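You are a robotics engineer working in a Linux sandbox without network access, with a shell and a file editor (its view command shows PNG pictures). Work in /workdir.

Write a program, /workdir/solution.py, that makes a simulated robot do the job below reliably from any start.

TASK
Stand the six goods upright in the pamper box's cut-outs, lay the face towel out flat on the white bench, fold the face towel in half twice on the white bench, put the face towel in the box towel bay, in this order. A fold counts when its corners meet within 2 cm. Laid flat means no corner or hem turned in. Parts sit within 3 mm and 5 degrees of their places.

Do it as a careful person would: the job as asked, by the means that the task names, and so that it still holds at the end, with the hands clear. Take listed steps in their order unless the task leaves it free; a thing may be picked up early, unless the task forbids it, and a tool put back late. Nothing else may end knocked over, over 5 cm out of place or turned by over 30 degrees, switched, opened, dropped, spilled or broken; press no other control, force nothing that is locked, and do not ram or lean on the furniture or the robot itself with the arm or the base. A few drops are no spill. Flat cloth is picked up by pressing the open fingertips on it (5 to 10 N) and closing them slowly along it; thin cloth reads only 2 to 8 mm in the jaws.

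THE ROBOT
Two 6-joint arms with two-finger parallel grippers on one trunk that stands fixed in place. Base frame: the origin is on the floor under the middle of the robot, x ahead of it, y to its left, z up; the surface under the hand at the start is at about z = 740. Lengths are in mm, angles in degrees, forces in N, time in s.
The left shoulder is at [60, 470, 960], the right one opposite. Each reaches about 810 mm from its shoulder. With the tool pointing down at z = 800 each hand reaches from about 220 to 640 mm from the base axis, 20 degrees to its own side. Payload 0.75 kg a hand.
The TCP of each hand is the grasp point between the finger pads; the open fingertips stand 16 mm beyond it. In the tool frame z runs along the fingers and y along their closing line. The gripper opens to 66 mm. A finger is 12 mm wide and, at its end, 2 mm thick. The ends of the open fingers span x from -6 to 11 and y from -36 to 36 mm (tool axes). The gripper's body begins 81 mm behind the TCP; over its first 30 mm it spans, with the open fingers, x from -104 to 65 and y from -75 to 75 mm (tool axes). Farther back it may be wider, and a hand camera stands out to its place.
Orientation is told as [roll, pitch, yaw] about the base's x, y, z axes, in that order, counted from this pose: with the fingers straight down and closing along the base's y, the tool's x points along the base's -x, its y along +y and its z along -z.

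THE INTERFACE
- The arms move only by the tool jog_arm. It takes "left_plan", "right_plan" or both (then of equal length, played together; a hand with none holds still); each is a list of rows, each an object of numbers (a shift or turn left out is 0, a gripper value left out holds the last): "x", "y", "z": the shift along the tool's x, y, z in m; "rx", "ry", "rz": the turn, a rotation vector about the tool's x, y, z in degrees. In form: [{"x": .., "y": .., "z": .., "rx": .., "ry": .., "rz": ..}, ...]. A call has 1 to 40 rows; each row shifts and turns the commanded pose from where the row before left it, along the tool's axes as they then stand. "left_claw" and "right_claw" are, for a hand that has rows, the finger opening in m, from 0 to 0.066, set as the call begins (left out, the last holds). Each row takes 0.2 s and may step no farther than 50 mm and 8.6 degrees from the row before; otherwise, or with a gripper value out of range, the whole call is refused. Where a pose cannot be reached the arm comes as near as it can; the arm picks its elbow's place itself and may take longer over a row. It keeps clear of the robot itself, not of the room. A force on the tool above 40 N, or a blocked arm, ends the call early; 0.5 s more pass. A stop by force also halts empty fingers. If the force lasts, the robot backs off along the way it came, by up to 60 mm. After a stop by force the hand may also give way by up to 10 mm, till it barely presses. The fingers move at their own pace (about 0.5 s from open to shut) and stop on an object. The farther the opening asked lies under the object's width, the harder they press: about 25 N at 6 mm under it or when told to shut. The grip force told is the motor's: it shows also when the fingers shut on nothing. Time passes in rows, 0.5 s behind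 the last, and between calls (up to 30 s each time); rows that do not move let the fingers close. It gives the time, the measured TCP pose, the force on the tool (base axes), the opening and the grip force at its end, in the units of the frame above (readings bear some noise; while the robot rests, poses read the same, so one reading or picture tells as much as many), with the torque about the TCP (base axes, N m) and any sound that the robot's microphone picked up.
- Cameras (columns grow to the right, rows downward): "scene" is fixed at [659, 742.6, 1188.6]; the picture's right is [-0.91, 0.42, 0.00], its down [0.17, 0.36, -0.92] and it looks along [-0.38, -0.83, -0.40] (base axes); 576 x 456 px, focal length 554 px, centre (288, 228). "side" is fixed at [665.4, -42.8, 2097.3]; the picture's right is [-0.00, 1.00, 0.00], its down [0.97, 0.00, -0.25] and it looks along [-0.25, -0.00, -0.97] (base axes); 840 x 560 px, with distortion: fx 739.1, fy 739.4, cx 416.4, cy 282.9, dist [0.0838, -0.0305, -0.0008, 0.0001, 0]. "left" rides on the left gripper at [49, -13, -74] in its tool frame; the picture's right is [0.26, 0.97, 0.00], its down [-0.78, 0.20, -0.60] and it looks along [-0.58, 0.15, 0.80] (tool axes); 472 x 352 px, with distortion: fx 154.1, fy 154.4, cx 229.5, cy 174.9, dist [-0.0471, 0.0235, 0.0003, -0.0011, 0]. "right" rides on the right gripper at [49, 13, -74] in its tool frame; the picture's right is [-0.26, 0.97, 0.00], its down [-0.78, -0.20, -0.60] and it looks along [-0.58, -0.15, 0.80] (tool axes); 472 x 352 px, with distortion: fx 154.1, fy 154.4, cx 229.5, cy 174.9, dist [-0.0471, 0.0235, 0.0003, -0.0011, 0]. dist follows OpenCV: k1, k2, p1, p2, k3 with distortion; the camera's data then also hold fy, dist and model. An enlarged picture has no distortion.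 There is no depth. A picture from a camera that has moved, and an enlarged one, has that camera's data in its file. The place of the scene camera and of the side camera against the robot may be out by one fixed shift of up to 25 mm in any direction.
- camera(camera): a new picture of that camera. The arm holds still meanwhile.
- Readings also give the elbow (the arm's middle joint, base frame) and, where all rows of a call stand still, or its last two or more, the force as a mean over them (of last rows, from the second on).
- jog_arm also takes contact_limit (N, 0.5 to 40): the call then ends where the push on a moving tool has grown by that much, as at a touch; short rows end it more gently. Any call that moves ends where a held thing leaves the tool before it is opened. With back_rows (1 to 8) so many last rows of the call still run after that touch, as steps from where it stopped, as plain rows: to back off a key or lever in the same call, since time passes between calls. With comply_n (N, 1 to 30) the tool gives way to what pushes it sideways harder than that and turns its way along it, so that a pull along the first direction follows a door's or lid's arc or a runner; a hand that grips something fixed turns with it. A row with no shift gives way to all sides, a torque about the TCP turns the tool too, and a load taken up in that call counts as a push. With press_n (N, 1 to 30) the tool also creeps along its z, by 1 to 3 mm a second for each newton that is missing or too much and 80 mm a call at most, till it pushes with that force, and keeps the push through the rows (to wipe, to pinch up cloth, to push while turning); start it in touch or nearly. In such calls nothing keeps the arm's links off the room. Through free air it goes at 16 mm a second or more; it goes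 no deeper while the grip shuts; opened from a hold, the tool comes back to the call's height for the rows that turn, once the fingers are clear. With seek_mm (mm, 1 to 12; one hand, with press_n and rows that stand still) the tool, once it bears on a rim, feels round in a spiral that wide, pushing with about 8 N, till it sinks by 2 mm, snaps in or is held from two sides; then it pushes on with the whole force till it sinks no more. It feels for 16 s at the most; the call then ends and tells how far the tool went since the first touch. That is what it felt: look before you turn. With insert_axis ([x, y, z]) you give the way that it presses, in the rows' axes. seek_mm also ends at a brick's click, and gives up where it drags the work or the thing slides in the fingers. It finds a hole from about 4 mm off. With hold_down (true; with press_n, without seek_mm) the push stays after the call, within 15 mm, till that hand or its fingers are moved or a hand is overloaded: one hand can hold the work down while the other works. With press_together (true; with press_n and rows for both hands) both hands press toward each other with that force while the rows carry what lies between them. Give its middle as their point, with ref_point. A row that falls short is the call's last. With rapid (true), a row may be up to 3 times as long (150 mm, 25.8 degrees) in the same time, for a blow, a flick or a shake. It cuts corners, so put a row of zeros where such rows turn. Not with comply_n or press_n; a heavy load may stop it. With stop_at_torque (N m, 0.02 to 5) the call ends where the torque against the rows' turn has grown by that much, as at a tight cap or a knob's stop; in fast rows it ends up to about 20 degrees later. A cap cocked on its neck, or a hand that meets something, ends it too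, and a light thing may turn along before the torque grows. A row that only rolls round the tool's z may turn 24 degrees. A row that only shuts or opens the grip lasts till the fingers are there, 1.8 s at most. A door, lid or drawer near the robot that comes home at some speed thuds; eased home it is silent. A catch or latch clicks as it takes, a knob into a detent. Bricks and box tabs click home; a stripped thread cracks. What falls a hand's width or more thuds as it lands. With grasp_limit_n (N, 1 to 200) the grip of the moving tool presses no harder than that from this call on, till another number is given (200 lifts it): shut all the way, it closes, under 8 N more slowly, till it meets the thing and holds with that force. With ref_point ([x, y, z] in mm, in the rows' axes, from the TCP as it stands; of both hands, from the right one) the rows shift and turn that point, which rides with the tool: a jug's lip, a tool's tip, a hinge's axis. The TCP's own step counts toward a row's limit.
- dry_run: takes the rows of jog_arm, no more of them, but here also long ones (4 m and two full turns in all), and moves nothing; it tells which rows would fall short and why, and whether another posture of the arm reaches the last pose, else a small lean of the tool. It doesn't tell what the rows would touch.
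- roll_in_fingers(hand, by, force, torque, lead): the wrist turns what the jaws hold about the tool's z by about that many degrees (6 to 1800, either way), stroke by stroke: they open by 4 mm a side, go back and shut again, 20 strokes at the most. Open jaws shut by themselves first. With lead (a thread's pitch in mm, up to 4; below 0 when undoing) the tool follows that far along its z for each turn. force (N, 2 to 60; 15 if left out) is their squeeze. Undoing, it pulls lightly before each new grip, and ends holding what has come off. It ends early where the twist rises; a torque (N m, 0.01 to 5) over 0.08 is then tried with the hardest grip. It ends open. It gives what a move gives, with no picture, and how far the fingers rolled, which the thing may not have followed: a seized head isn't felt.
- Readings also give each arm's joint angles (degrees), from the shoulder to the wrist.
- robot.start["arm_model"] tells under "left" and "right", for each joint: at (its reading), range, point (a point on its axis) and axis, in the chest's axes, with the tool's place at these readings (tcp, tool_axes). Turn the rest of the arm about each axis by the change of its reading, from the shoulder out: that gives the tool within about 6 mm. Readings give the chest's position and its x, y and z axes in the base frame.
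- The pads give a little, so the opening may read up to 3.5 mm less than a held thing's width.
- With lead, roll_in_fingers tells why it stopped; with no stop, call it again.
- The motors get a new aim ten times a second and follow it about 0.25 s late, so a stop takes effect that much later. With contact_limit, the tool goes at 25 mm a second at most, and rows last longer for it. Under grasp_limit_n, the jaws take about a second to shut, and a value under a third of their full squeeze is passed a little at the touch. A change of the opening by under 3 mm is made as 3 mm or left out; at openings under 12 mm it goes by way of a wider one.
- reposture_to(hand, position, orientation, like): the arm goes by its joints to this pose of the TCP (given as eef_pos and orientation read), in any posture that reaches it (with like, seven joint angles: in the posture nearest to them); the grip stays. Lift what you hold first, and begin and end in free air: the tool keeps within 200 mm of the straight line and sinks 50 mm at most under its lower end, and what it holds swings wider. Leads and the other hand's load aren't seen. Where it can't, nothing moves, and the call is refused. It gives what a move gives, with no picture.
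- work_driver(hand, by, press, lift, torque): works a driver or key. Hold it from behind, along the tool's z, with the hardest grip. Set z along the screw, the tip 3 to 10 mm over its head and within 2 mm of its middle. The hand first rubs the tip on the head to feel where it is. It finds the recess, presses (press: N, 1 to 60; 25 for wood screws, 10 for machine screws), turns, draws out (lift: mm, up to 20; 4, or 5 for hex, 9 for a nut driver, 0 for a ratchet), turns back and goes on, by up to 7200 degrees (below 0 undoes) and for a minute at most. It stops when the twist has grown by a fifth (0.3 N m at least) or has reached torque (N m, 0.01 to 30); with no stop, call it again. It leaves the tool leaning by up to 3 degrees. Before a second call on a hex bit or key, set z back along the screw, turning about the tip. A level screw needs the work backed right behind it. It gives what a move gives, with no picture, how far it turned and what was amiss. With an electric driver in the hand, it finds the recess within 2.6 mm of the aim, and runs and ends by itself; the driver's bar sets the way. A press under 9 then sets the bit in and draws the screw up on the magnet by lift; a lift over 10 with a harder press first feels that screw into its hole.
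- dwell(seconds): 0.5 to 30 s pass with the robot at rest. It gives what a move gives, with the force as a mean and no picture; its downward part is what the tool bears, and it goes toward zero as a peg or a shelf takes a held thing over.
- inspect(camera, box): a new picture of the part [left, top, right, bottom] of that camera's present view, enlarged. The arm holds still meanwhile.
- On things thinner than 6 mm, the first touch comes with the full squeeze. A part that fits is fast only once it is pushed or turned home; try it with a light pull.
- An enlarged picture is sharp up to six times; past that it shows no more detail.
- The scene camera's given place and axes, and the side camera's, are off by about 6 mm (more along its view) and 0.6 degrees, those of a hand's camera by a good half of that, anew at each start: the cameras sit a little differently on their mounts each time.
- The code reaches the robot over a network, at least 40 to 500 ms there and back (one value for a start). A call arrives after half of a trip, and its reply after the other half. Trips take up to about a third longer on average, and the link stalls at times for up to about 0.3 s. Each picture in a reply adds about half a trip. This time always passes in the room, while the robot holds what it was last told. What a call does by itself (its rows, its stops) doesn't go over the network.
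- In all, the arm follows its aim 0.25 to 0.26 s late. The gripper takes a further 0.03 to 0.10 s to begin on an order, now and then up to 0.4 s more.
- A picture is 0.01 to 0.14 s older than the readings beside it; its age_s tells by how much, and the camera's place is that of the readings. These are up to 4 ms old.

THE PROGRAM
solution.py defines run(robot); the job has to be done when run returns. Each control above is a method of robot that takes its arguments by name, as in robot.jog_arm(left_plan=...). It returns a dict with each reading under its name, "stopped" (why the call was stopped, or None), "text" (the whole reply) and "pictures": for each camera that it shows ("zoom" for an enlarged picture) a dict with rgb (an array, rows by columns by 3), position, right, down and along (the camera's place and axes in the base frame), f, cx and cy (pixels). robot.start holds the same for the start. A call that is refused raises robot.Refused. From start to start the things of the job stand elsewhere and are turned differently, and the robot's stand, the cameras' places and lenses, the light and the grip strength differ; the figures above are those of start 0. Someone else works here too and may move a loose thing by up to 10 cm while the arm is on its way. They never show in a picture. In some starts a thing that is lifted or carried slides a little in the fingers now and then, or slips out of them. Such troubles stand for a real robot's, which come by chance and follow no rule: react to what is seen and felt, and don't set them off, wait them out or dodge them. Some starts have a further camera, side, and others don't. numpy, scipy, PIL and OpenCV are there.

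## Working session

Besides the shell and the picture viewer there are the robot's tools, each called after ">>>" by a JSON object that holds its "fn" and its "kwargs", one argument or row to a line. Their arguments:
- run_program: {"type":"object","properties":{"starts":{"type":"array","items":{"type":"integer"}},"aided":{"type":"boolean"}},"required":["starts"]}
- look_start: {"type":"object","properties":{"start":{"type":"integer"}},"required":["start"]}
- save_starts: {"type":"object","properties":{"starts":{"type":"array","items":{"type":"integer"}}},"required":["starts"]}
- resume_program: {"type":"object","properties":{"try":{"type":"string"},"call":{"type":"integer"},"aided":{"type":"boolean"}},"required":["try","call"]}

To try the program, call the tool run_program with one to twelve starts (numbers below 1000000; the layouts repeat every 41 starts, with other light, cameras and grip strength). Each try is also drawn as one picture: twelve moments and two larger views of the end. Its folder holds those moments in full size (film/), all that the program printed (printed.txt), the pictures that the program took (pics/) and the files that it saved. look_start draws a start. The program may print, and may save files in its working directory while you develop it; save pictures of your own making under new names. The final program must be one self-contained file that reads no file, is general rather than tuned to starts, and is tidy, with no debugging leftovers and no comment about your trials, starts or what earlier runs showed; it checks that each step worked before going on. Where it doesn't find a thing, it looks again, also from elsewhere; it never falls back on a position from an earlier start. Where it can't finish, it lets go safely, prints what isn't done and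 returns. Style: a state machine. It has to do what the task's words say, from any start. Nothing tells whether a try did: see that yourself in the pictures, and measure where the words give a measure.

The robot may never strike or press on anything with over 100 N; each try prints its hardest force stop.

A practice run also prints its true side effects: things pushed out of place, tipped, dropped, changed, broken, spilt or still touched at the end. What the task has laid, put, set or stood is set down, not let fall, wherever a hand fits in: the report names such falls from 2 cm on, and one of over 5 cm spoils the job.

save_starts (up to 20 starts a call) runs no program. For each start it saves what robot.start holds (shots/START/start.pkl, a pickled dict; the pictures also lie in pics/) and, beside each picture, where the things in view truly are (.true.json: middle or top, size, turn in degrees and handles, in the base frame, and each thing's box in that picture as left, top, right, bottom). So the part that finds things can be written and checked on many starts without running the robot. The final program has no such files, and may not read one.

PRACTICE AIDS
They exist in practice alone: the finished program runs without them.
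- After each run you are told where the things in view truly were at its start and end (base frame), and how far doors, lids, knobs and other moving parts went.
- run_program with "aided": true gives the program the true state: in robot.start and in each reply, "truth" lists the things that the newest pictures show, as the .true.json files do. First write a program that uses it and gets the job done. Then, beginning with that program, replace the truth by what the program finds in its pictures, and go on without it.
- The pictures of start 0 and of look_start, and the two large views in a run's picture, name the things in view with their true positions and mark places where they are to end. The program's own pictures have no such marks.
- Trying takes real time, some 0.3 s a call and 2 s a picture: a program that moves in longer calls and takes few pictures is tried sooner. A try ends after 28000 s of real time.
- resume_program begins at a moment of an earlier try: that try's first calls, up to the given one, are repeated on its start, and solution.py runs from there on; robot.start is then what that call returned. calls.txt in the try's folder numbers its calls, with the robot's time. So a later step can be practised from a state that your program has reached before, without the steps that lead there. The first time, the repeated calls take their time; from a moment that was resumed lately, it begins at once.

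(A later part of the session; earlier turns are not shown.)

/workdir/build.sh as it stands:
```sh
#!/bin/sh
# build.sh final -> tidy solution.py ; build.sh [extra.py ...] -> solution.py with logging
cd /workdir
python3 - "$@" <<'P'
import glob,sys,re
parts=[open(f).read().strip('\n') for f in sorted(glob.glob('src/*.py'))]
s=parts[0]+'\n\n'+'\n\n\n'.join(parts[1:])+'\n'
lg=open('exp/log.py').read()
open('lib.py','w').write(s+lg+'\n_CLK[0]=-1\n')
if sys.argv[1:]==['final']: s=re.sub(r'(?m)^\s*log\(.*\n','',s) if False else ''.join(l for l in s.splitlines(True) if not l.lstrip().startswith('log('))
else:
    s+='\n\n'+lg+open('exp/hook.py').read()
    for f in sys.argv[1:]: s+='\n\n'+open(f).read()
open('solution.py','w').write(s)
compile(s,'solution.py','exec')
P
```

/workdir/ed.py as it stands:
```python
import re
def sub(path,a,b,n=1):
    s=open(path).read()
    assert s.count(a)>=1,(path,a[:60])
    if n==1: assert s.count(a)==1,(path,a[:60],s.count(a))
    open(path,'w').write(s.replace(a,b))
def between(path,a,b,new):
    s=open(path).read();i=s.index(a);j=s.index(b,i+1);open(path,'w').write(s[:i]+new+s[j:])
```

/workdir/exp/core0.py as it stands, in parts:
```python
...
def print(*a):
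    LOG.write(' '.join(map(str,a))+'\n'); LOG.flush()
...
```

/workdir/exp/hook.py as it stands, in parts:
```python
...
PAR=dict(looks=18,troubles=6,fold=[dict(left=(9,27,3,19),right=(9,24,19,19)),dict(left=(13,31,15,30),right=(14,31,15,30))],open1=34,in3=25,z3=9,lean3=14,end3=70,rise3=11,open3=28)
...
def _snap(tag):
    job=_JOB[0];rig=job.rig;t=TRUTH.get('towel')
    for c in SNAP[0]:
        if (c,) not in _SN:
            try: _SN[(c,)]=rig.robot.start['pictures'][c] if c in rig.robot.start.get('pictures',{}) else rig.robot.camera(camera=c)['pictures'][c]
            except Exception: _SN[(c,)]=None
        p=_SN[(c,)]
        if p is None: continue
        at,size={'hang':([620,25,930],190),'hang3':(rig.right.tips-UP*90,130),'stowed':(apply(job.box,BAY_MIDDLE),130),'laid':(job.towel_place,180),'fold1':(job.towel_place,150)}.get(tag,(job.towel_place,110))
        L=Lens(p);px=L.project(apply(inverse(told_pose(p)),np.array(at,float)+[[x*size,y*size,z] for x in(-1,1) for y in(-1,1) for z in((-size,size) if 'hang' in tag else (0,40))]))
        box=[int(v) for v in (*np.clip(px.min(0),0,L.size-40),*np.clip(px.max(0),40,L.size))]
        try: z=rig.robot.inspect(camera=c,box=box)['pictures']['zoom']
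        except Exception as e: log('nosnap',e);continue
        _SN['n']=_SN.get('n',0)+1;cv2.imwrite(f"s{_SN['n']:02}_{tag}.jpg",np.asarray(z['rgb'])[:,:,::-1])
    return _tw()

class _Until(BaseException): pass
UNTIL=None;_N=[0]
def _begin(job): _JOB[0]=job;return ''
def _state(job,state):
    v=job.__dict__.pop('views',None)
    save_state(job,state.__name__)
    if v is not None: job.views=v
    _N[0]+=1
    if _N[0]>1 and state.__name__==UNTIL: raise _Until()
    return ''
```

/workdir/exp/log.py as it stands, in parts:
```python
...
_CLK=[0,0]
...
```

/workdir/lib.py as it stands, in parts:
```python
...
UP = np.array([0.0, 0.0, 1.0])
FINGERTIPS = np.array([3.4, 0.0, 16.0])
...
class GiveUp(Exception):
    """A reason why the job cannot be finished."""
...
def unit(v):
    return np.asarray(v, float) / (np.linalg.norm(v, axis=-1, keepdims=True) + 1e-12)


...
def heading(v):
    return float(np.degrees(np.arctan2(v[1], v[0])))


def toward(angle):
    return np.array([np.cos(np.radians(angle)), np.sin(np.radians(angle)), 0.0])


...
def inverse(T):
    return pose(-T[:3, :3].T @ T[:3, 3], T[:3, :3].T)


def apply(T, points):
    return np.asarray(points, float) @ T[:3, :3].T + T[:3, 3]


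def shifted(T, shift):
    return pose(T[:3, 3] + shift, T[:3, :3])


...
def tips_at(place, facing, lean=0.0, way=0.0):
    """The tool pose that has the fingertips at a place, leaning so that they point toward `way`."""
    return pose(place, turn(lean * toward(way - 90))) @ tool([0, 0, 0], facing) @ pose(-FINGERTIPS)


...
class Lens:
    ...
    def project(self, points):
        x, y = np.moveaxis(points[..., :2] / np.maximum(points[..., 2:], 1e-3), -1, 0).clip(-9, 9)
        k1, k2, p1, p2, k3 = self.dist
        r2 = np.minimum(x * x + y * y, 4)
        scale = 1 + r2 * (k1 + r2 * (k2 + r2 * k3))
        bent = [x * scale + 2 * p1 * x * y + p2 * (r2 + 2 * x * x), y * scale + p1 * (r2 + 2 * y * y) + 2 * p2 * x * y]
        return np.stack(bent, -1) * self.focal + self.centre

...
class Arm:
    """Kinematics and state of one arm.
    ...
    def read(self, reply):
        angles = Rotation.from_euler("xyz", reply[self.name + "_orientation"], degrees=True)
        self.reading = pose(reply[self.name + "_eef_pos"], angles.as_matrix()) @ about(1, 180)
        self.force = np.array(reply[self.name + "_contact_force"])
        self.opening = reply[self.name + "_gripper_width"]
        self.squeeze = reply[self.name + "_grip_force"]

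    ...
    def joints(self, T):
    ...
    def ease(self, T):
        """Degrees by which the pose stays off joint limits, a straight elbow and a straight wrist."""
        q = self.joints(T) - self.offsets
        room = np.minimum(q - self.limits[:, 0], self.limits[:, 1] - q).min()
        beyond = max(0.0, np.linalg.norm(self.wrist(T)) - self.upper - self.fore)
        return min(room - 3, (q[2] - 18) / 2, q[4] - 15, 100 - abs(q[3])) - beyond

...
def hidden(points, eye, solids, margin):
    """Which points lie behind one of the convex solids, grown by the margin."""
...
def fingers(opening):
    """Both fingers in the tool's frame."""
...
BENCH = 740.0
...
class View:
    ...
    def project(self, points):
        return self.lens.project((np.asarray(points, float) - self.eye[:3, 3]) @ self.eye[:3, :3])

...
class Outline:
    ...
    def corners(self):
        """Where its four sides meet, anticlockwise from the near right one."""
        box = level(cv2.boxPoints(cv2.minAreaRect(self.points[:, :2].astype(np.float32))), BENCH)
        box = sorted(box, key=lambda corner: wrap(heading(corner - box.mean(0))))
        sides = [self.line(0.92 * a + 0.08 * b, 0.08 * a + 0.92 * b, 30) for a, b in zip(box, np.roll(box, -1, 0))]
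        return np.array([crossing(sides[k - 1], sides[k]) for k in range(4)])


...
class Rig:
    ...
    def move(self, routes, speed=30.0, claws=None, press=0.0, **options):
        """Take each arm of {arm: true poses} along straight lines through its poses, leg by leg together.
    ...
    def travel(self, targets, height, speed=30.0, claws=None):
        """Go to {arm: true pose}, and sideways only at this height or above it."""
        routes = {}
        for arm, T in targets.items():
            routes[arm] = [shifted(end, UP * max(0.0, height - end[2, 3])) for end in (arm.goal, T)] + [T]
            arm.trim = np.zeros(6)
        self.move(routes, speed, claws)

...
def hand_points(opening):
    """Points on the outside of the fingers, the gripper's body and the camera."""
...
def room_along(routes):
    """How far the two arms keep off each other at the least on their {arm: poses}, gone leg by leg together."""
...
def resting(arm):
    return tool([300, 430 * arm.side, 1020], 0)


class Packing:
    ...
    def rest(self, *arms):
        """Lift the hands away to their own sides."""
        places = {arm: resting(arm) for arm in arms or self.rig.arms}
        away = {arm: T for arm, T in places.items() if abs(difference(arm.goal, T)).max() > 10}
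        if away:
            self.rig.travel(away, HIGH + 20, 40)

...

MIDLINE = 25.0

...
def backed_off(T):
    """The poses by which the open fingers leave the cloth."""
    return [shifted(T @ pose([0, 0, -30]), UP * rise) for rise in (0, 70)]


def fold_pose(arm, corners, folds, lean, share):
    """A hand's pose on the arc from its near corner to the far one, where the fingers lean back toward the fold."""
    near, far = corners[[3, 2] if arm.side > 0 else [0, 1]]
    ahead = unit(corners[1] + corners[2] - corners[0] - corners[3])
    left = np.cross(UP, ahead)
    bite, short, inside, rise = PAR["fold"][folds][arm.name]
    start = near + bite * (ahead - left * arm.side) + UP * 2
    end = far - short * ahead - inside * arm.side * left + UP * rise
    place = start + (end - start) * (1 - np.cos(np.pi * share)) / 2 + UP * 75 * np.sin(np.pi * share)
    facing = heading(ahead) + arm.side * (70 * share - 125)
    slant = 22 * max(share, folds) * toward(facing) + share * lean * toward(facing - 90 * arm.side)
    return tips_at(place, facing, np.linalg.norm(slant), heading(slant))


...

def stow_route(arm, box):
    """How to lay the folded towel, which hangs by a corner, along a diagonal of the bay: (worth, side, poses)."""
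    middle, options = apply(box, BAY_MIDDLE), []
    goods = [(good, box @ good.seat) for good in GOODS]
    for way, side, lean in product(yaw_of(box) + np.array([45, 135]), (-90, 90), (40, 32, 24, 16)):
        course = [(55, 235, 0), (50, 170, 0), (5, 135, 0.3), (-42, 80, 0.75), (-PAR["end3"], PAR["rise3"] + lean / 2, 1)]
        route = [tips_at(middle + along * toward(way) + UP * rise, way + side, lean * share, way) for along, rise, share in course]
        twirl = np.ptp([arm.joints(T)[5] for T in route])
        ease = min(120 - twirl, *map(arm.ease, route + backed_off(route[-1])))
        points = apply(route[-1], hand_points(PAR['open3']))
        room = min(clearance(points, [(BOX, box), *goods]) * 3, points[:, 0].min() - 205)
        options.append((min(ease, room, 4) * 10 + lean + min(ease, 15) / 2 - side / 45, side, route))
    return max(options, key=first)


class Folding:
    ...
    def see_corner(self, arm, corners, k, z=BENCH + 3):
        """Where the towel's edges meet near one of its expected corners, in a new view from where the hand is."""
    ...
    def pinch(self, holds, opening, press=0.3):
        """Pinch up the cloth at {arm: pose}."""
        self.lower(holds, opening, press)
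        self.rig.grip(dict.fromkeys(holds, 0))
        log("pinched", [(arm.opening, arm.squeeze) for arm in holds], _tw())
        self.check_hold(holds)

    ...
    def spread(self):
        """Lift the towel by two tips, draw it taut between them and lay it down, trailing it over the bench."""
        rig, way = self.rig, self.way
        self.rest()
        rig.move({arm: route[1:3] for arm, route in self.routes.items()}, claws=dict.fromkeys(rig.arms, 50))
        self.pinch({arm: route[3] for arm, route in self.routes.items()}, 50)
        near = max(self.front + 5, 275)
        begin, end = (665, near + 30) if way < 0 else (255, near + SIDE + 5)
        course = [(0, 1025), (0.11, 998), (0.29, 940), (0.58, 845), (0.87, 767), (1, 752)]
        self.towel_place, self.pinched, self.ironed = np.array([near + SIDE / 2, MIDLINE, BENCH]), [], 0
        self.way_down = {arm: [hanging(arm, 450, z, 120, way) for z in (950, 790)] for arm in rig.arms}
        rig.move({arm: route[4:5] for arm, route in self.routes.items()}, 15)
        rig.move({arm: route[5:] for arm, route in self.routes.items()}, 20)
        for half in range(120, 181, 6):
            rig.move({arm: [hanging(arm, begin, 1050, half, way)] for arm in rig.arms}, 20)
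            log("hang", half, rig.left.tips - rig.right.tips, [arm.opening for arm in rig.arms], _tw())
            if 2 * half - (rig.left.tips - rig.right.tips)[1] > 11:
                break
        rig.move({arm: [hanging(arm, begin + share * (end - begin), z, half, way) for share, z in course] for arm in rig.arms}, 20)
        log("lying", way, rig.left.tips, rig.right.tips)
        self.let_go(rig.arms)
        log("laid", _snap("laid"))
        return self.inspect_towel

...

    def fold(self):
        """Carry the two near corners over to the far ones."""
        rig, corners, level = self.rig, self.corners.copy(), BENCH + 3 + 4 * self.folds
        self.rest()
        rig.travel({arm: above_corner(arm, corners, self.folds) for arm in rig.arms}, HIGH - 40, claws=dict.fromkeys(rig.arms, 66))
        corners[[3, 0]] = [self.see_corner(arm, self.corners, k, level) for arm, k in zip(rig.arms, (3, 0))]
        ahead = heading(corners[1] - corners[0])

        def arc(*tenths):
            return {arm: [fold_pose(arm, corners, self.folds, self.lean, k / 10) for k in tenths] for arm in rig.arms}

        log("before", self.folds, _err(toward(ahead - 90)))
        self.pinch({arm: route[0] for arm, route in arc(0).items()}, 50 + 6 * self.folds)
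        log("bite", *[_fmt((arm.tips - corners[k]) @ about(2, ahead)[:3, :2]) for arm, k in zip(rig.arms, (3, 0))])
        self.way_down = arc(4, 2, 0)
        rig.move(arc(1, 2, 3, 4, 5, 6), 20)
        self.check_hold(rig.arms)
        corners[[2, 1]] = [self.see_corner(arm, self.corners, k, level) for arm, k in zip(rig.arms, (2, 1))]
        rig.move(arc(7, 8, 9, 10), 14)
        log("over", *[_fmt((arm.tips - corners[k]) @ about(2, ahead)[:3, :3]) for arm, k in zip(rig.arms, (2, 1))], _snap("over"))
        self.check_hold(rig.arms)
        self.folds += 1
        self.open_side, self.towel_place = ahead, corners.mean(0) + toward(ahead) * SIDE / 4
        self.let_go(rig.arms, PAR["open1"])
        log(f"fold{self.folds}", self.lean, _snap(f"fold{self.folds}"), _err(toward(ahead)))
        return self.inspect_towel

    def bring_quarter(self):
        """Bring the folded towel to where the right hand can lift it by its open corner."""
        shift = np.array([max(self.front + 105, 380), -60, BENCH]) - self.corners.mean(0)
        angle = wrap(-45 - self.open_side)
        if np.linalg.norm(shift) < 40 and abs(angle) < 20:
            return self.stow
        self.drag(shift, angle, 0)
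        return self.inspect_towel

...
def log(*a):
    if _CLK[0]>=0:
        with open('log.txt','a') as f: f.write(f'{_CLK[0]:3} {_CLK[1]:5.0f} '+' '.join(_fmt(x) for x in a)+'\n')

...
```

```bash
cd /workdir; cat > t6.py <<'E'
import pickle,numpy as np,lib
from lib import *
exec(open('exp/hook.py').read().split('PAR=')[1].split('\n')[0].join(['lib.PAR=','']))
st=pickle.load(open('shots/0/start.pkl','rb'))
arms=[Arm(n,st) for n in('left','right')]
print(arms[0].limits.round())
def fp(arm,corners,flip,apart,lean,share):
    near, far = corners[[3, 2] if arm.side > 0 else [0, 1]]
    ahead = unit(corners[1] + corners[2] - corners[0] - corners[3])
    left = np.cross(UP, ahead)
    bite, short, inside, rise = lib.PAR["fold"][1][arm.name]
    start = near + bite * (ahead - left * arm.side) + UP * 2
    end = far - short * ahead - inside * arm.side * left + UP * rise
    place = start + (end - start) * (1 - np.cos(np.pi * share)) / 2 + UP * 75 * np.sin(np.pi * share)
    facing = heading(ahead) + arm.side * (70 * share - 125)
    slant = apart * toward(facing) + share * lean * toward(facing - 90 * arm.side)
    return tips_at(place, facing+180*flip, np.linalg.norm(slant), heading(slant))
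w=148
for flips in((0,0),(1,1),(0,1)):
 for apart in(15,25,35,42):
  for near in(268,305):
    mid=0
    c=np.array([[near,mid-w/2,740],[near+297,mid-w/2,740],[near+297,mid+w/2,740],[near,mid+w/2,740.]])
    R={a:[fp(a,c,f,apart,20,s/10) for s in range(11)] for a,f in zip(arms,flips)}
    print(flips,apart,near,[[round(a.ease(R[a][k])) for k in(0,3,5,8,10)] for a in arms],np.round([room_along({a:r[k:k+2] for a,r in R.items()}) for k in range(0,10,2)]),[a.joints(R[a][k])[5].round() for a in arms[:1] for k in(0,10)])
E
python3 t6.py
```

```text
[[-175.  175.]
 [ -93.   81.]
 [  -9.  167.]
 [-175.  175.]
 [-105.  126.]
 [-175.  175.]]
(0, 0) 15 268 [[27, 29, 20, 1, -4], [27, 28, 20, 1, -4]] [-68. -75. -73. -72. -45.] [np.float64(85.0), np.float64(26.0)]
(0, 0) 15 305 [[26, 25, 14, -30, -38], [26, 24, 14, -30, -38]] [-68. -75. -73. -72. -45.] [np.float64(87.0), np.float64(25.0)]
(0, 0) 25 268 [[26, 32, 24, 12, 8], [27, 32, 24, 12, 8]] [-20. -29. -29. -17.   7.] [np.float64(102.0), np.float64(39.0)]
(0, 0) 25 305 [[26, 28, 19, 1, -4], [26, 28, 19, 1, -5]] [-20. -29. -29. -17.   7.] [np.float64(102.0), np.float64(33.0)]
(0, 0) 35 268 [[28, 33, 28, 18, 13], [27, 33, 28, 18, 13]] [30. 26. 27. 39. 60.] [np.float64(119.0), np.float64(55.0)]
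(0, 0) 35 305 [[24, 30, 23, 10, 5], [24, 30, 23, 10, 5]] [30. 26. 27. 39. 60.] [np.float64(117.0), np.float64(49.0)]
(0, 0) 42 268 [[26, 33, 30, 19, 14], [25, 33, 30, 19, 14]] [66. 64. 67. 78. 97.] [np.float64(129.0), np.float64(71.0)]
(0, 0) 42 305 [[23, 30, 26, 13, 8], [22, 30, 25, 13, 8]] [66. 64. 67. 78. 97.] [np.float64(125.0), np.float64(63.0)]
(1, 1) 15 268 [[27, 29, 21, 4, 0], [27, 29, 21, 4, -1]] [22. 15. 16. 23. 39.] [np.float64(-94.0), np.float64(-152.0)]
(1, 1) 15 305 [[26, 25, 15, -24, -32], [26, 25, 15, -25, -32]] [22. 15. 16. 23. 39.] [np.float64(-92.0), np.float64(-155.0)]
(1, 1) 25 268 [[26, 32, 25, 13, 9], [26, 32, 25, 13, 9]] [54. 51. 52. 59. 73.] [np.float64(-76.0), np.float64(-140.0)]
(1, 1) 25 305 [[26, 28, 20, 3, -2], [26, 28, 20, 3, -2]] [54. 51. 52. 59. 73.] [np.float64(-77.0), np.float64(-145.0)]
(1, 1) 35 268 [[27, 32, 29, 18, 13], [27, 33, 29, 18, 13]] [73. 86. 88. 95. 99.] [np.float64(-60.0), np.float64(-123.0)]
(1, 1) 35 305 [[24, 30, 24, 11, 6], [24, 30, 24, 11, 6]] [73. 86. 88. 95. 99.] [np.float64(-62.0), np.float64(-129.0)]
(1, 1) 42 268 [[25, 33, 31, 20, 15], [25, 33, 31, 20, 15]] [ 79.  98. 113. 120. 107.] [np.float64(-50.0), np.float64(-107.0)]
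(1, 1) 42 305 [[22, 30, 26, 13, 9], [22, 29, 26, 13, 9]] [ 79.  98. 113. 120. 107.] [np.float64(-54.0), np.float64(-115.0)]
(0, 1) 15 268 [[27, 29, 20, 1, -4], [27, 29, 21, 4, -1]] [ 1. -7. -8. -1. 17.] [np.float64(85.0), np.float64(26.0)]
(0, 1) 15 305 [[26, 25, 14, -30, -38], [26, 25, 15, -25, -32]] [ 1. -7. -8. -1. 17.] [np.float64(87.0), np.float64(25.0)]
(0, 1) 25 268 [[26, 32, 24, 12, 8], [26, 32, 25, 13, 9]] [34. 28. 29. 37. 55.] [np.float64(102.0), np.float64(39.0)]
(0, 1) 25 305 [[26, 28, 19, 1, -4], [26, 28, 20, 3, -2]] [34. 28. 29. 37. 55.] [np.float64(102.0), np.float64(33.0)]
(0, 1) 35 268 [[28, 33, 28, 18, 13], [27, 33, 29, 18, 13]] [68. 69. 71. 80. 95.] [np.float64(119.0), np.float64(55.0)]
(0, 1) 35 305 [[24, 30, 23, 10, 5], [24, 30, 24, 11, 6]] [68. 69. 71. 80. 95.] [np.float64(117.0), np.float64(49.0)]
(0, 1) 42 268 [[26, 33, 30, 19, 14], [25, 33, 31, 20, 15]] [ 75.  94. 101. 110. 103.] [np.float64(129.0), np.float64(71.0)]
(0, 1) 42 305 [[23, 30, 26, 13, 8], [22, 29, 26, 13, 9]] [ 75.  94. 101. 110. 103.] [np.float64(125.0), np.float64(63.0)]
```

```bash
cd /workdir; python3 - <<'E'
from ed import *
p='src/80_towel.py'
between(p,'    slant = 22 * max','def stow_route','''    slant = (22 * share + folds * (15 - 7 * share)) * toward(facing) + share * lean * toward(facing - 90 * arm.side)
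    return tips_at(place, facing + 180 * folds, np.linalg.norm(slant), heading(slant))


''')
between(p,'        self.rest()\n        rig.travel({arm: above_corner','        log("before", self','''        ahead = heading(corners[1] - corners[0])

        def arc(*tenths):
            return {arm: [fold_pose(arm, corners, self.folds, self.lean, k / 10) for k in tenths] for arm in rig.arms}

        self.rest()
        rig.move({arm: [shifted(T, [0, 120 * arm.side, 180]), shifted(T, UP * 90)] for arm, (T,) in arc(0).items()}, claws=dict.fromkeys(rig.arms, 66))
        corners[[3, 0]] = [self.see_corner(arm, self.corners, k, level) for arm, k in zip(rig.arms, (3, 0))]
''')
sub(p,"self.pinch({arm: route[0] for arm, route in arc(0).items()}","self.pinch({arm: T for arm, (T,) in arc(0).items()}")
sub(p,"arc(1, 2, 3, 4, 5, 6), 20","arc(1, 2, 3, 4, 5), 20")
sub(p,"arc(7, 8, 9, 10), 14","arc(6, 7, 8, 9, 10), 14")
sub(p,"MIDLINE = 25.0","MIDLINE = 20.0")
sub(p,"self.corners.copy(), BENCH + 3 + 4","self.corners.copy(), BENCH + 3 + 4")
s=open(p).read();i=s.index('    def fold(self)');j=s.index('    def bring_quarter');s=s[:i]+s[i:j].replace('level','edges')+s[j:];open(p,'w').write(s)
sub('exp/hook.py',"'fold1':(job.towel_place,150)","'fold1':(job.towel_place,150),'over':(job.towel_place+[70,0,20],150)")
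E
./build.sh; cat > t5.py <<'E'
import pickle,numpy as np,lib
from lib import *
exec(open('exp/hook.py').read().split('PAR=')[1].split('\n')[0].join(['lib.PAR=','']))
st=pickle.load(open('shots/0/start.pkl','rb'))
arms=[Arm(n,st) for n in('left','right')]
def vis(a,T,c,k,op):
    pts=np.array([c[k]+d*unit(c[o%4]-c[k]) for o in(k-1,k+1) for d in(15,30,45,65)])
    px=a.lens.project(apply(inverse(T@a.camera),pts));ok=((px>5)&(px<a.lens.size-5)).all(1)
    ok&=~hidden(apply(inverse(T),pts),a.camera[:3,3],fingers(op).solids,3)
    return ''.join('#' if v else '.' for v in ok)
for folds,w in((0,297),(1,148)):
 for near in(258,275,315):
  for mid in(20,):
    c=np.array([[near,mid-w/2,740],[near+297,mid-w/2,740],[near+297,mid+w/2,740],[near,mid+w/2,740.]])
    out=[min(a.ease(fold_pose(a,c,folds,lean,s)) for a in arms for s in(0,.5,1)) for lean in(32,24,16,8)]
    F=lambda a,s:fold_pose(a,c,folds,24,s)
    R={a:[resting(a),shifted(F(a,0),[0,120*a.side,180]),shifted(F(a,0),UP*90)]+[F(a,s/10) for s in range(11)]+backed_off(F(a,1))+[shifted(backed_off(F(a,1))[-1],UP*70),resting(a)] for a in arms}
    n=len(R[arms[0]])
    print(folds,near,np.round(out),np.round([room_along({a:r[k:k+2] for a,r in R.items()}) for k in range(n-1)]))
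    print('   ease',[[round(a.ease(T)) for T in R[a]] for a in arms[1:]],[vis(a,shifted(F(a,0),UP*90),c,k,66.) for a,k in zip(arms,(3,0))],[vis(a,F(a,.5),c+[-10,0,0],k,6.) for a,k in zip(arms,(2,1))],min(apply(T,hand_points(34))[60:,2].min() for T in R[arms[0]]).round())
E
python3 t5.py
```

```text
0 258 [ 4.  9. 13. 16.] [282.  42.  42.  33.  30.  30.  33.  43.  57.  78. 102. 131. 162. 196.
 227. 227. 227.]
   ease [[41, 45, 37, 26, 32, 36, 33, 29, 25, 20, 16, 12, 10, 9, 13, 14, 10, 41]] ['########', '########'] ['###.####', '#######.'] 763.0
0 275 [-1.  5. 10. 14.] [282.  42.  42.  33.  30.  30.  33.  43.  57.  78. 102. 131. 162. 196.
 227. 227. 227.]
   ease [[41, 44, 36, 28, 33, 34, 31, 27, 22, 17, 12, 8, 5, 5, 9, 10, 5, 41]] ['########', '########'] ['###.####', '#######.'] 763.0
0 315 [-34. -17.  -1.   5.] [282.  42.  42.  33.  30.  30.  33.  43.  57.  78. 102. 131. 162. 196.
 227. 227. 227.]
   ease [[41, 41, 33, 31, 32, 31, 27, 22, 16, 9, -1, -17, -23, -17, -9, -14, -26, 41]] ['########', '########'] ['###.####', '#######.'] 763.0
1 258 [ 4.  9. 13. 15.] [268.  28.  28.  26.  26.  27.  30.  36.  45.  56.  69.  84.  93.  93.
 130. 130. 130.]
   ease [[41, 40, 31, 28, 30, 31, 29, 26, 22, 18, 15, 12, 10, 9, 13, 16, 12, 41]] ['########', '########'] ['####....', '....####'] 760.0
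1 275 [-0.  5.  9. 13.] [268.  28.  28.  26.  26.  27.  30.  36.  45.  56.  69.  84.  93.  93.
 130. 130. 130.]
   ease [[41, 39, 30, 26, 29, 29, 27, 24, 20, 15, 11, 8, 6, 5, 10, 12, 8, 41]] ['########', '########'] ['####....', '....####'] 760.0
1 315 [-28. -11.  -1.   4.] [268.  28.  28.  26.  26.  27.  30.  36.  45.  56.  69.  84.  93.  93.
 130. 130. 130.]
   ease [[41, 35, 26, 23, 25, 25, 22, 18, 13, 6, -2, -16, -19, -11, -2, -2, -16, 41]] ['########', '########'] ['####....', '....####'] 760.0
```

```bash
cd /workdir; cat >> t5.py <<'E'
print()
def vis2(a,T,c,k,op):
    pts=np.array([c[k]+d*unit(c[o%4]-c[k]) for o in(k-1,k+1) for d in(15,30,45,65)])
    px=a.lens.project(apply(inverse(T@a.camera),pts));ok=((px>5)&(px<a.lens.size-5)).all(1)
    h=hidden(apply(inverse(T),pts),a.camera[:3,3],fingers(op).solids,3)
    return ''.join('.' if not v else 'f' if g else '#' for v,g in zip(ok,h))
for s in(.3,.4,.5,.55,.6,.65,.7,.8):
  for lean in(32,8):
    print(s,lean,[vis2(a,fold_pose(a,c,1,lean,s),c+[-10,0,0],k,6.) for a,k in zip(arms,(2,1))],(fold_pose(arms[0],c,1,lean,s)@arms[0].camera)[:3,3].round()-c[2],apply(fold_pose(arms[0],c,1,lean,s),FINGERTIPS).round()-c[2])
E
python3 t5.py | tail -16; sed -n 1,75p src/30_view.py
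```

```text
0.3 32 ['.......f', '..ff....'] [-207.  -34.  165.] [-232.  -13.   68.]
0.3 8 ['.....fff', 'ffff....'] [-218.  -30.  168.] [-232.  -13.   68.]
0.4 32 ['.....fff', 'ffff....'] [-164.  -29.  178.] [-197.  -14.   83.]
0.4 8 ['###.ffff', 'ffff####'] [-179.  -26.  182.] [-197.  -14.   83.]
0.5 32 ['###.ffff', 'ffff####'] [-118.  -23.  184.] [-158.  -14.   91.]
0.5 8 ['#####fff', 'ffff####'] [-137.  -22.  190.] [-158.  -14.   91.]
0.55 32 ['#####fff', 'ffff####'] [-95. -19. 184.] [-138.  -14.   92.]
0.55 8 ['######ff', '#fff####'] [-116.  -19.  191.] [-138.  -14.   92.]
0.6 32 ['#####fff', 'ffff####'] [-73. -15. 183.] [-118.  -14.   92.]
0.6 8 ['#####fff', '#fff####'] [-96. -17. 191.] [-118.  -14.   92.]
0.65 32 ['#####fff', 'ffff####'] [-53. -11. 179.] [-100.  -14.   89.]
0.65 8 ['#####fff', '#fff####'] [-77. -14. 188.] [-100.  -14.   89.]
0.7 32 ['####ffff', 'ffff####'] [-34.  -7. 173.] [-83. -15.  85.]
0.7 8 ['####ffff', 'ffff####'] [-60. -12. 184.] [-83. -15.  85.]
0.8 32 ['####ffff', 'ffff####'] [ -4.   2. 157.] [-55. -15.  71.]
0.8 8 ['####ffff', 'ffff####'] [-32.  -6. 170.] [-55. -15.  71.]

# ------------------------------------------------------------------ pictures


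def sample(image, pixels):
    """The image at pixel positions, counted from its corner."""
    flat = (np.reshape(pixels, (-1, 2)) - 0.5).astype(np.float32)
    rows = -(-len(flat) // 1000)
    table = np.resize(flat, (rows, 1000, 2))
    values = cv2.remap(image, table, None, cv2.INTER_LINEAR, borderMode=cv2.BORDER_REPLICATE)
    return values.reshape(rows * 1000, -1)[:len(flat)].reshape(np.shape(pixels)[:-1] + image.shape[2:])


class View:
    """One picture of a hand camera."""

    def __init__(self, picture, arm):
        self.arm, self.reading, self.opening = arm, arm.reading, arm.opening
        self.rgb = np.asarray(picture["rgb"])
        self.lens = Lens(picture)
        self.smooth = cv2.GaussianBlur(self.rgb.astype(np.float32), (0, 0), 0.6)
        white = cv2.GaussianBlur(cv2.dilate(self.smooth.max(2), np.ones((25, 25))), (0, 0), 10) + 20
        red, green, blue = cv2.split(self.smooth / white[..., None])
        self.tones = cv2.merge([(red + green + blue) / 3, 1.5 * (red - green), 1.5 * (blue - green)])
        self.locate()

    def locate(self):
        self.hand = self.arm.truly(self.reading)
        self.eye = self.hand @ self.arm.camera

    def project(self, points):
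        return self.lens.project((np.asarray(points, float) - self.eye[:3, 3]) @ self.eye[:3, :3])

    def ground(self, pixels, z):
        rays = self.lens.rays(pixels) @ self.eye[:3, :3].T
        return self.eye[:3, 3] + rays * (z - self.eye[2, 3]) / np.minimum(rays[:, 2:], -0.02)

    def inside(self, pixels, border=2):
        return ((pixels > border) & (pixels < self.lens.size - border)).all(-1)

    def unhidden(self, points, others=(), margin=1.5):
        """Which points are in the picture and behind neither the fingers nor the other (shape, pose)s."""
        free = self.inside(self.project(points))
        for shape, T in [(fingers(self.opening), self.hand), *others]:
            back = inverse(T)
            free[free] = ~hidden(apply(back, points[free]), apply(back, self.eye[:3, 3]), shape.solids, margin)
        return free

    @cached_property
    def colours(self):
        """Logarithmic brightness, redness and blueness of each pixel against the bench's white."""
        grid = np.stack(np.meshgrid(*[np.linspace(3, n - 3, 40) for n in self.lens.size]), -1).reshape(-1, 2)
        spots = self.ground(grid, BENCH)
        on_bench = (abs(spots[:, 0] - 560) < 280) & (abs(spots[:, 1]) < 600)
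        logs = np.log(self.smooth + 8)
        red, green, blue = cv2.split(logs)
        colours = cv2.merge([logs.max(2), red - green, blue - green])
        found = sample(colours, grid[on_bench] if on_bench.sum() > 50 else grid)
        found = found[(found[:, 0] > np.percentile(found[:, 0], 90) - 0.5) & (abs(found[:, 1] - 0.03) < 0.25)]
        return colours - (np.median(found, 0) if len(found) else np.float32([5.2, 0, 0]))

    @cached_property
    def teal(self):
        """Positive where a pixel has the towel's colour."""
        _, red, blue = cv2.split(self.colours)
        strong = cv2.blur(((red < -0.27) & (abs(blue) < 0.13)).astype(np.float32), (31, 31)) > 0.02
        return np.where(strong, np.minimum(-0.14 - red, 0.13 - abs(blue - 0.02)), -0.1).astype(np.float32)

    def edges(self, shape, T, others=()):
        """The shape's edge points that should show: own points, pixels, normals in the picture, light."""
        points, along, light = shape.seen_from(apply(inverse(T), self.eye[:3, 3]))
        world = apply(T, points)
        pixels = self.project(world)
        keep = self.inside(pixels) if others is None else self.unhidden(world, others)
        normals = unit(self.project(apply(T, points + 0.1 * along)) - pixels)[:, ::-1] * [1, -1]
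```

```bash
cd /workdir; for k in 1 2 3 4 5 7 8 9 10 11; do tac runs/050_start$k/log.txt | sed '/== fold_once/q' | tac | sed '/== inspect/q' | grep -E " corner | bite " | sed 's/.*\] \[/[/; s/ 0.0\]/]/' | tr '\n' ' '; echo; done
```

```text
[-0.7 3.04] [1.62 -2.81] [7.91 12.31] [-9.35 5.91] [-17.01 -6.1] 
[1.3 -1.02] [2.81 -1.85] [8.11 13.55] [-16.68 1.73] [-10.05 -0.37] 
[-1.27 0.33] [0.35 -0.73] [7.49 11.02] [-19.22 -0.61] [-25.1 -2.08] 
[1.41 -1.25] [-0.79 1.05] [8.53 11.02] [-6.68 4.71] [-14.5 1.59] 
[2.23 0.31] [1.72 -3.49] [9.88 11.54] [-9.55 6.52] [-3.73 2.89] 
[1.47 -0.86] [2.07 -2.9] [7.7 12.15] [-14.15 1.99] [-3.75 1.8] 
[1.39 3.67] [3.35 -2.69] [9.2 12.34] [-7.45 9.85] [-11.54 -0.94] 
[-7.15 6.86] [-2.53 5.14] [9.16 12.84] [-16.5 1.22] [-15.63 4.18] 
[4.77 -0.29] [1.84 -2.51] [7.71 12.45] [-11.21 -2.07] [-12.0 -9.61] 
[3.15 0.28] [-10.06 7.82] [8.69 11.23] [-21.63 7.81] [-13.42 1.44] 
```

```bash
cd /workdir; cat >> t5.py <<'E'
print()
for s in(.4,.5,.6):
 for f in(110,125,140):
  for ap,way in((15,-90),(20,-90),(22,-60),(25,-45)):
    P={a:tips_at(apply(fold_pose(a,c,1,20,s),FINGERTIPS),f*a.side,ap,way*a.side) for a in arms}
    print(s,f,ap,way,[vis2(a,P[a],c+[-10,dy,0],k,6.) for a,k in zip(arms,(2,1)) for dy in(-8,8)],round(room_along({a:[fold_pose(a,c,1,20,s-.1),P[a],fold_pose(a,c,1,20,s+.1)] for a in arms})),[round(a.ease(P[a])) for a in arms])
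E
python3 t5.py | tail -36
```

```text
0.4 110 15 -90 ['....####', '....####', '####....', '####....'] 24 [27, 22]
0.4 110 20 -90 ['....####', '....####', '####....', '####....'] 31 [29, 25]
0.4 110 22 -60 ['##..####', '###.####', '#######.', '######..'] 31 [19, 18]
0.4 110 25 -45 ['###.####', '########', '########', '#######.'] 31 [12, 7]
0.4 125 15 -90 ['.......#', '.......#', '...#....', '...#....'] 27 [11, 7]
0.4 125 20 -90 ['.......#', '......##', '..##....', '...#....'] 31 [18, 12]
0.4 125 22 -60 ['.....###', '....####', '####....', '.###....'] 31 [9, 3]
0.4 125 25 -45 ['....####', '....####', '#####...', '####....'] 6 [-3, -8]
0.4 140 15 -90 ['........', '........', '........', '........'] 7 [-4, -8]
0.4 140 20 -90 ['........', '........', '........', '........'] 31 [3, -3]
0.4 140 22 -60 ['.......#', '.......#', '...#....', '...#....'] 16 [-7, -4]
0.4 140 25 -45 ['......##', '......##', '..##....', '..##....'] -59 [3, 7]
0.5 110 15 -90 ['#...####', '###.####', '#######.', '#####...'] 24 [22, 16]
0.5 110 20 -90 ['##..####', '###.####', '#######.', '######..'] 37 [24, 19]
0.5 110 22 -60 ['########', '########', '########', '########'] 37 [25, 21]
0.5 110 25 -45 ['########', '########', '########', '########'] 34 [18, 13]
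0.5 125 15 -90 ['.....###', '....####', '####....', '####....'] 32 [13, 8]
0.5 125 20 -90 ['....####', '....####', '####....', '####....'] 37 [18, 13]
0.5 125 22 -60 ['##..####', '###.####', '#######.', '######..'] 37 [12, 6]
0.5 125 25 -45 ['###.####', '########', '########', '#######.'] 37 [3, -2]
0.5 140 15 -90 ['......##', '......##', '..##....', '..##....'] 29 [-2, -7]
0.5 140 20 -90 ['......##', '......##', '..##....', '..##....'] 37 [3, -2]
0.5 140 22 -60 ['....####', '....####', '####....', '####....'] 23 [-3, -7]
0.5 140 25 -45 ['#...####', '##..####', '######..', '#####...'] -55 [-4, 1]
0.6 110 15 -90 ['###.####', '########', '########', '#######.'] 23 [16, 9]
0.6 110 20 -90 ['########', '########', '########', '########'] 42 [18, 12]
0.6 110 22 -60 ['########', '#######f', '###f####', '########'] 39 [24, 19]
0.6 110 25 -45 ['########', '#######f', '###f####', '########'] 34 [22, 18]
0.6 125 15 -90 ['##..####', '###.####', '#######.', '######..'] 35 [14, 9]
0.6 125 20 -90 ['###.####', '###.####', '#######.', '#######.'] 45 [18, 13]
0.6 125 22 -60 ['########', '########', '########', '########'] 45 [14, 9]
0.6 125 25 -45 ['########', '########', '########', '########'] 45 [7, 2]
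0.6 140 15 -90 ['....####', '....####', '####....', '####....'] 29 [-1, -6]
0.6 140 20 -90 ['....####', '#...####', '#####...', '####....'] 45 [4, -1]
0.6 140 22 -60 ['########', '########', '########', '########'] 41 [-1, -6]
0.6 140 25 -45 ['########', '########', '########', '########'] 27 [-8, -3]
```

```bash
cd /workdir; python3 - <<'E'
from ed import *
p='src/80_towel.py'
sub(p,'def stow_route','''def peeking(arm, corners, folds):
    """The pose at the top of the arc from which a hand sees its far corner past the fingers."""
    ahead, place = heading(corners[1] - corners[0]), apply(fold_pose(arm, corners, folds, 0, 0.5), FINGERTIPS)
    return tips_at(place, ahead - 72 * arm.side + 180 * folds, 10 + 11 * folds, ahead - 65 * arm.side)


def stow_route''')
sub(p,"        rig.move(arc(1, 2, 3, 4, 5), 20)\n","        rig.move({arm: [*route, peeking(arm, corners, self.folds)] for arm, route in arc(1, 2, 3).items()}, 20)\n")
sub(p,"arc(6, 7, 8, 9, 10), 14","arc(7, 8, 9, 10), 14")
sub('exp/hook.py',"    if _N[0]>1 and state.__name__==UNTIL: raise _Until()\n","    if _N[0]>1 and state.__name__==UNTIL: raise _Until()\n    if _CLK[1]>CAP and job.folds==0: raise GiveUp('time cap')\n")
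sub('exp/hook.py',"UNTIL=None;","UNTIL=None;CAP=850;")
E
./build.sh; cat >> t5.py <<'E'
print()
for folds,w in((0,297),(1,148)):
  for near in(258,315):
    c=np.array([[near,mid-w/2,740],[near+297,mid-w/2,740],[near+297,mid+w/2,740],[near,mid+w/2,740.]])
    P={a:peeking(a,c,folds) for a in arms}
    print([vis2(a,P[a],c+[-10,dy,0],k,6.) for a,k in zip(arms,(2,1)) for dy in(-8,8)],round(room_along({a:[fold_pose(a,c,folds,20,.3),P[a],fold_pose(a,c,folds,20,.7)] for a in arms})),[round(a.ease(P[a])) for a in arms])
E
python3 t5.py | tail -4; sed -n '/def fold(self)/,/def bring_quarter/p' src/80_towel.py; cat exp/log.py
```

```text
['ffff####', '##ff####', '######ff', '#####fff'] 35 [31, 31]
['ffff####', '##ff####', '######ff', '#####fff'] 35 [29, 24]
['########', '########', '########', '########'] 31 [21, 20]
['########', '########', '########', '########'] 31 [28, 23]
    def fold(self):
        """Carry the two near corners over to the far ones."""
        rig, corners, edges = self.rig, self.corners.copy(), BENCH + 3 + 4 * self.folds
        ahead = heading(corners[1] - corners[0])

        def arc(*tenths):
            return {arm: [fold_pose(arm, corners, self.folds, self.lean, k / 10) for k in tenths] for arm in rig.arms}

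        self.rest()
        rig.move({arm: [shifted(T, [0, 120 * arm.side, 180]), shifted(T, UP * 90)] for arm, (T,) in arc(0).items()}, claws=dict.fromkeys(rig.arms, 66))
        corners[[3, 0]] = [self.see_corner(arm, self.corners, k, edges) for arm, k in zip(rig.arms, (3, 0))]
        log("before", self.folds, _err(toward(ahead - 90)))
        self.pinch({arm: T for arm, (T,) in arc(0).items()}, 50 + 6 * self.folds)
        log("bite", *[_fmt((arm.tips - corners[k]) @ about(2, ahead)[:3, :2]) for arm, k in zip(rig.arms, (3, 0))])
        self.way_down = arc(4, 2, 0)
        rig.move({arm: [*route, peeking(arm, corners, self.folds)] for arm, route in arc(1, 2, 3).items()}, 20)
        self.check_hold(rig.arms)
        corners[[2, 1]] = [self.see_corner(arm, self.corners, k, edges) for arm, k in zip(rig.arms, (2, 1))]
        rig.move(arc(7, 8, 9, 10), 14)
        log("over", *[_fmt((arm.tips - corners[k]) @ about(2, ahead)[:3, :3]) for arm, k in zip(rig.arms, (2, 1))], _snap("over"))
        self.check_hold(rig.arms)
        self.folds += 1
        self.open_side, self.towel_place = ahead, corners.mean(0) + toward(ahead) * SIDE / 4
        self.let_go(rig.arms, PAR["open1"])
        log(f"fold{self.folds}", self.lean, _snap(f"fold{self.folds}"), _err(toward(ahead)))
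        return self.inspect_towel

    def bring_quarter(self):
import time as _t
_LOG=[]
def _fmt(a):
    if isinstance(a,np.ndarray) and a.shape==(4,4): return f'[{a[0,3]:.1f} {a[1,3]:.1f} {a[2,3]:.1f} yaw {yaw_of(a):.1f} lean {lean_of(a):.1f}]'
    if isinstance(a,(np.ndarray,list,tuple)):
        try: return str(np.round(np.array(a,float),2).tolist()).replace(',','')
        except Exception: return str(a)
    return f'{a:.2f}' if isinstance(a,(float,np.floating)) else str(a)
_CLK=[0,0]
def log(*a):
    if _CLK[0]>=0:
        with open('log.txt','a') as f: f.write(f'{_CLK[0]:3} {_CLK[1]:5.0f} '+' '.join(_fmt(x) for x in a)+'\n')
```

```bash
cd /workdir; sed -n '1,/^for folds,w/p' t5.py | head -n -1 > t7.py; sed -n '/^def vis2/,/return/p' t5.py >> t7.py; cat >> t7.py <<'E'
w=297;near=270;mid=20
c=np.array([[near,mid-w/2,740],[near+297,mid-w/2,740],[near+297,mid+w/2,740],[near,mid+w/2,740.]])
for f in(-60,-90,-105,-120):
  for ap,way in((0,0),(15,-90),(20,-130),(20,-50)):
    P={a:tips_at(apply(fold_pose(a,c,0,20,.5),FINGERTIPS),f*a.side,ap,way*a.side) for a in arms}
    print(f,ap,way,[vis2(a,P[a],c+[-12,dy,0],k,4.) for a,k in zip(arms,(2,1)) for dy in(-8,8)],round(room_along({a:[fold_pose(a,c,0,20,.3),P[a],fold_pose(a,c,0,20,.7)] for a in arms})),[round(a.ease(P[a])) for a in arms])
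E
python3 t7.py
```

```text
-60 0 0 ['ffffffff', 'fffffff#', 'f###ffff', 'ffffffff'] 22 [29, 24]
-60 15 -90 ['ffffff##', 'ffff####', '####ffff', 'f###ffff'] 35 [33, 30]
-60 20 -130 ['ffffffff', 'fffffff#', 'ff##ffff', 'fff#ffff'] 35 [29, 24]
-60 20 -50 ['ffff####', '#fff####', '######ff', '#####fff'] 35 [16, 20]
-90 0 0 ['##ff####', '###f####', '#######f', '#######f'] 4 [29, 24]
-90 15 -90 ['########', '########', '########', '########'] 35 [33, 30]
-90 20 -130 ['###f####', '########', '########', '#######f'] 35 [29, 25]
-90 20 -50 ['########', '########', '########', '########'] 35 [16, 19]
-105 0 0 ['########', '########', '########', '########'] 11 [30, 24]
-105 15 -90 ['########', '########', '########', '########'] 35 [33, 30]
-105 20 -130 ['########', '########', '########', '########'] 35 [29, 25]
-105 20 -50 ['########', '########', '########', '########'] 35 [16, 19]
-120 0 0 ['########', '########', '########', '########'] 29 [30, 24]
-120 15 -90 ['########', '########', '########', '########'] 35 [33, 30]
-120 20 -130 ['########', '########', '..##.###', '########'] 35 [29, 25]
-120 20 -50 ['########', '########', '########', '########'] 35 [16, 19]
```

```bash
cd /workdir; python3 - <<'E'
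from ed import *
p='src/80_towel.py'
sub(p,"ahead - 72 * arm.side + 180 * folds, 10 + 11 * folds, ahead - 65 * arm.side)","ahead + arm.side * (107 if folds else -100), 20, ahead - 68 * arm.side)")
E
./build.sh; python3 t5.py | tail -4; python3 -m pyflakes solution.py 2>/dev/null | head
```

```text
['########', '########', '########', '########'] 35 [19, 22]
['########', '########', '########', '########'] 35 [25, 28]
['########', '########', '########', '########'] 31 [24, 22]
['########', '########', '########', '########'] 31 [27, 22]
```

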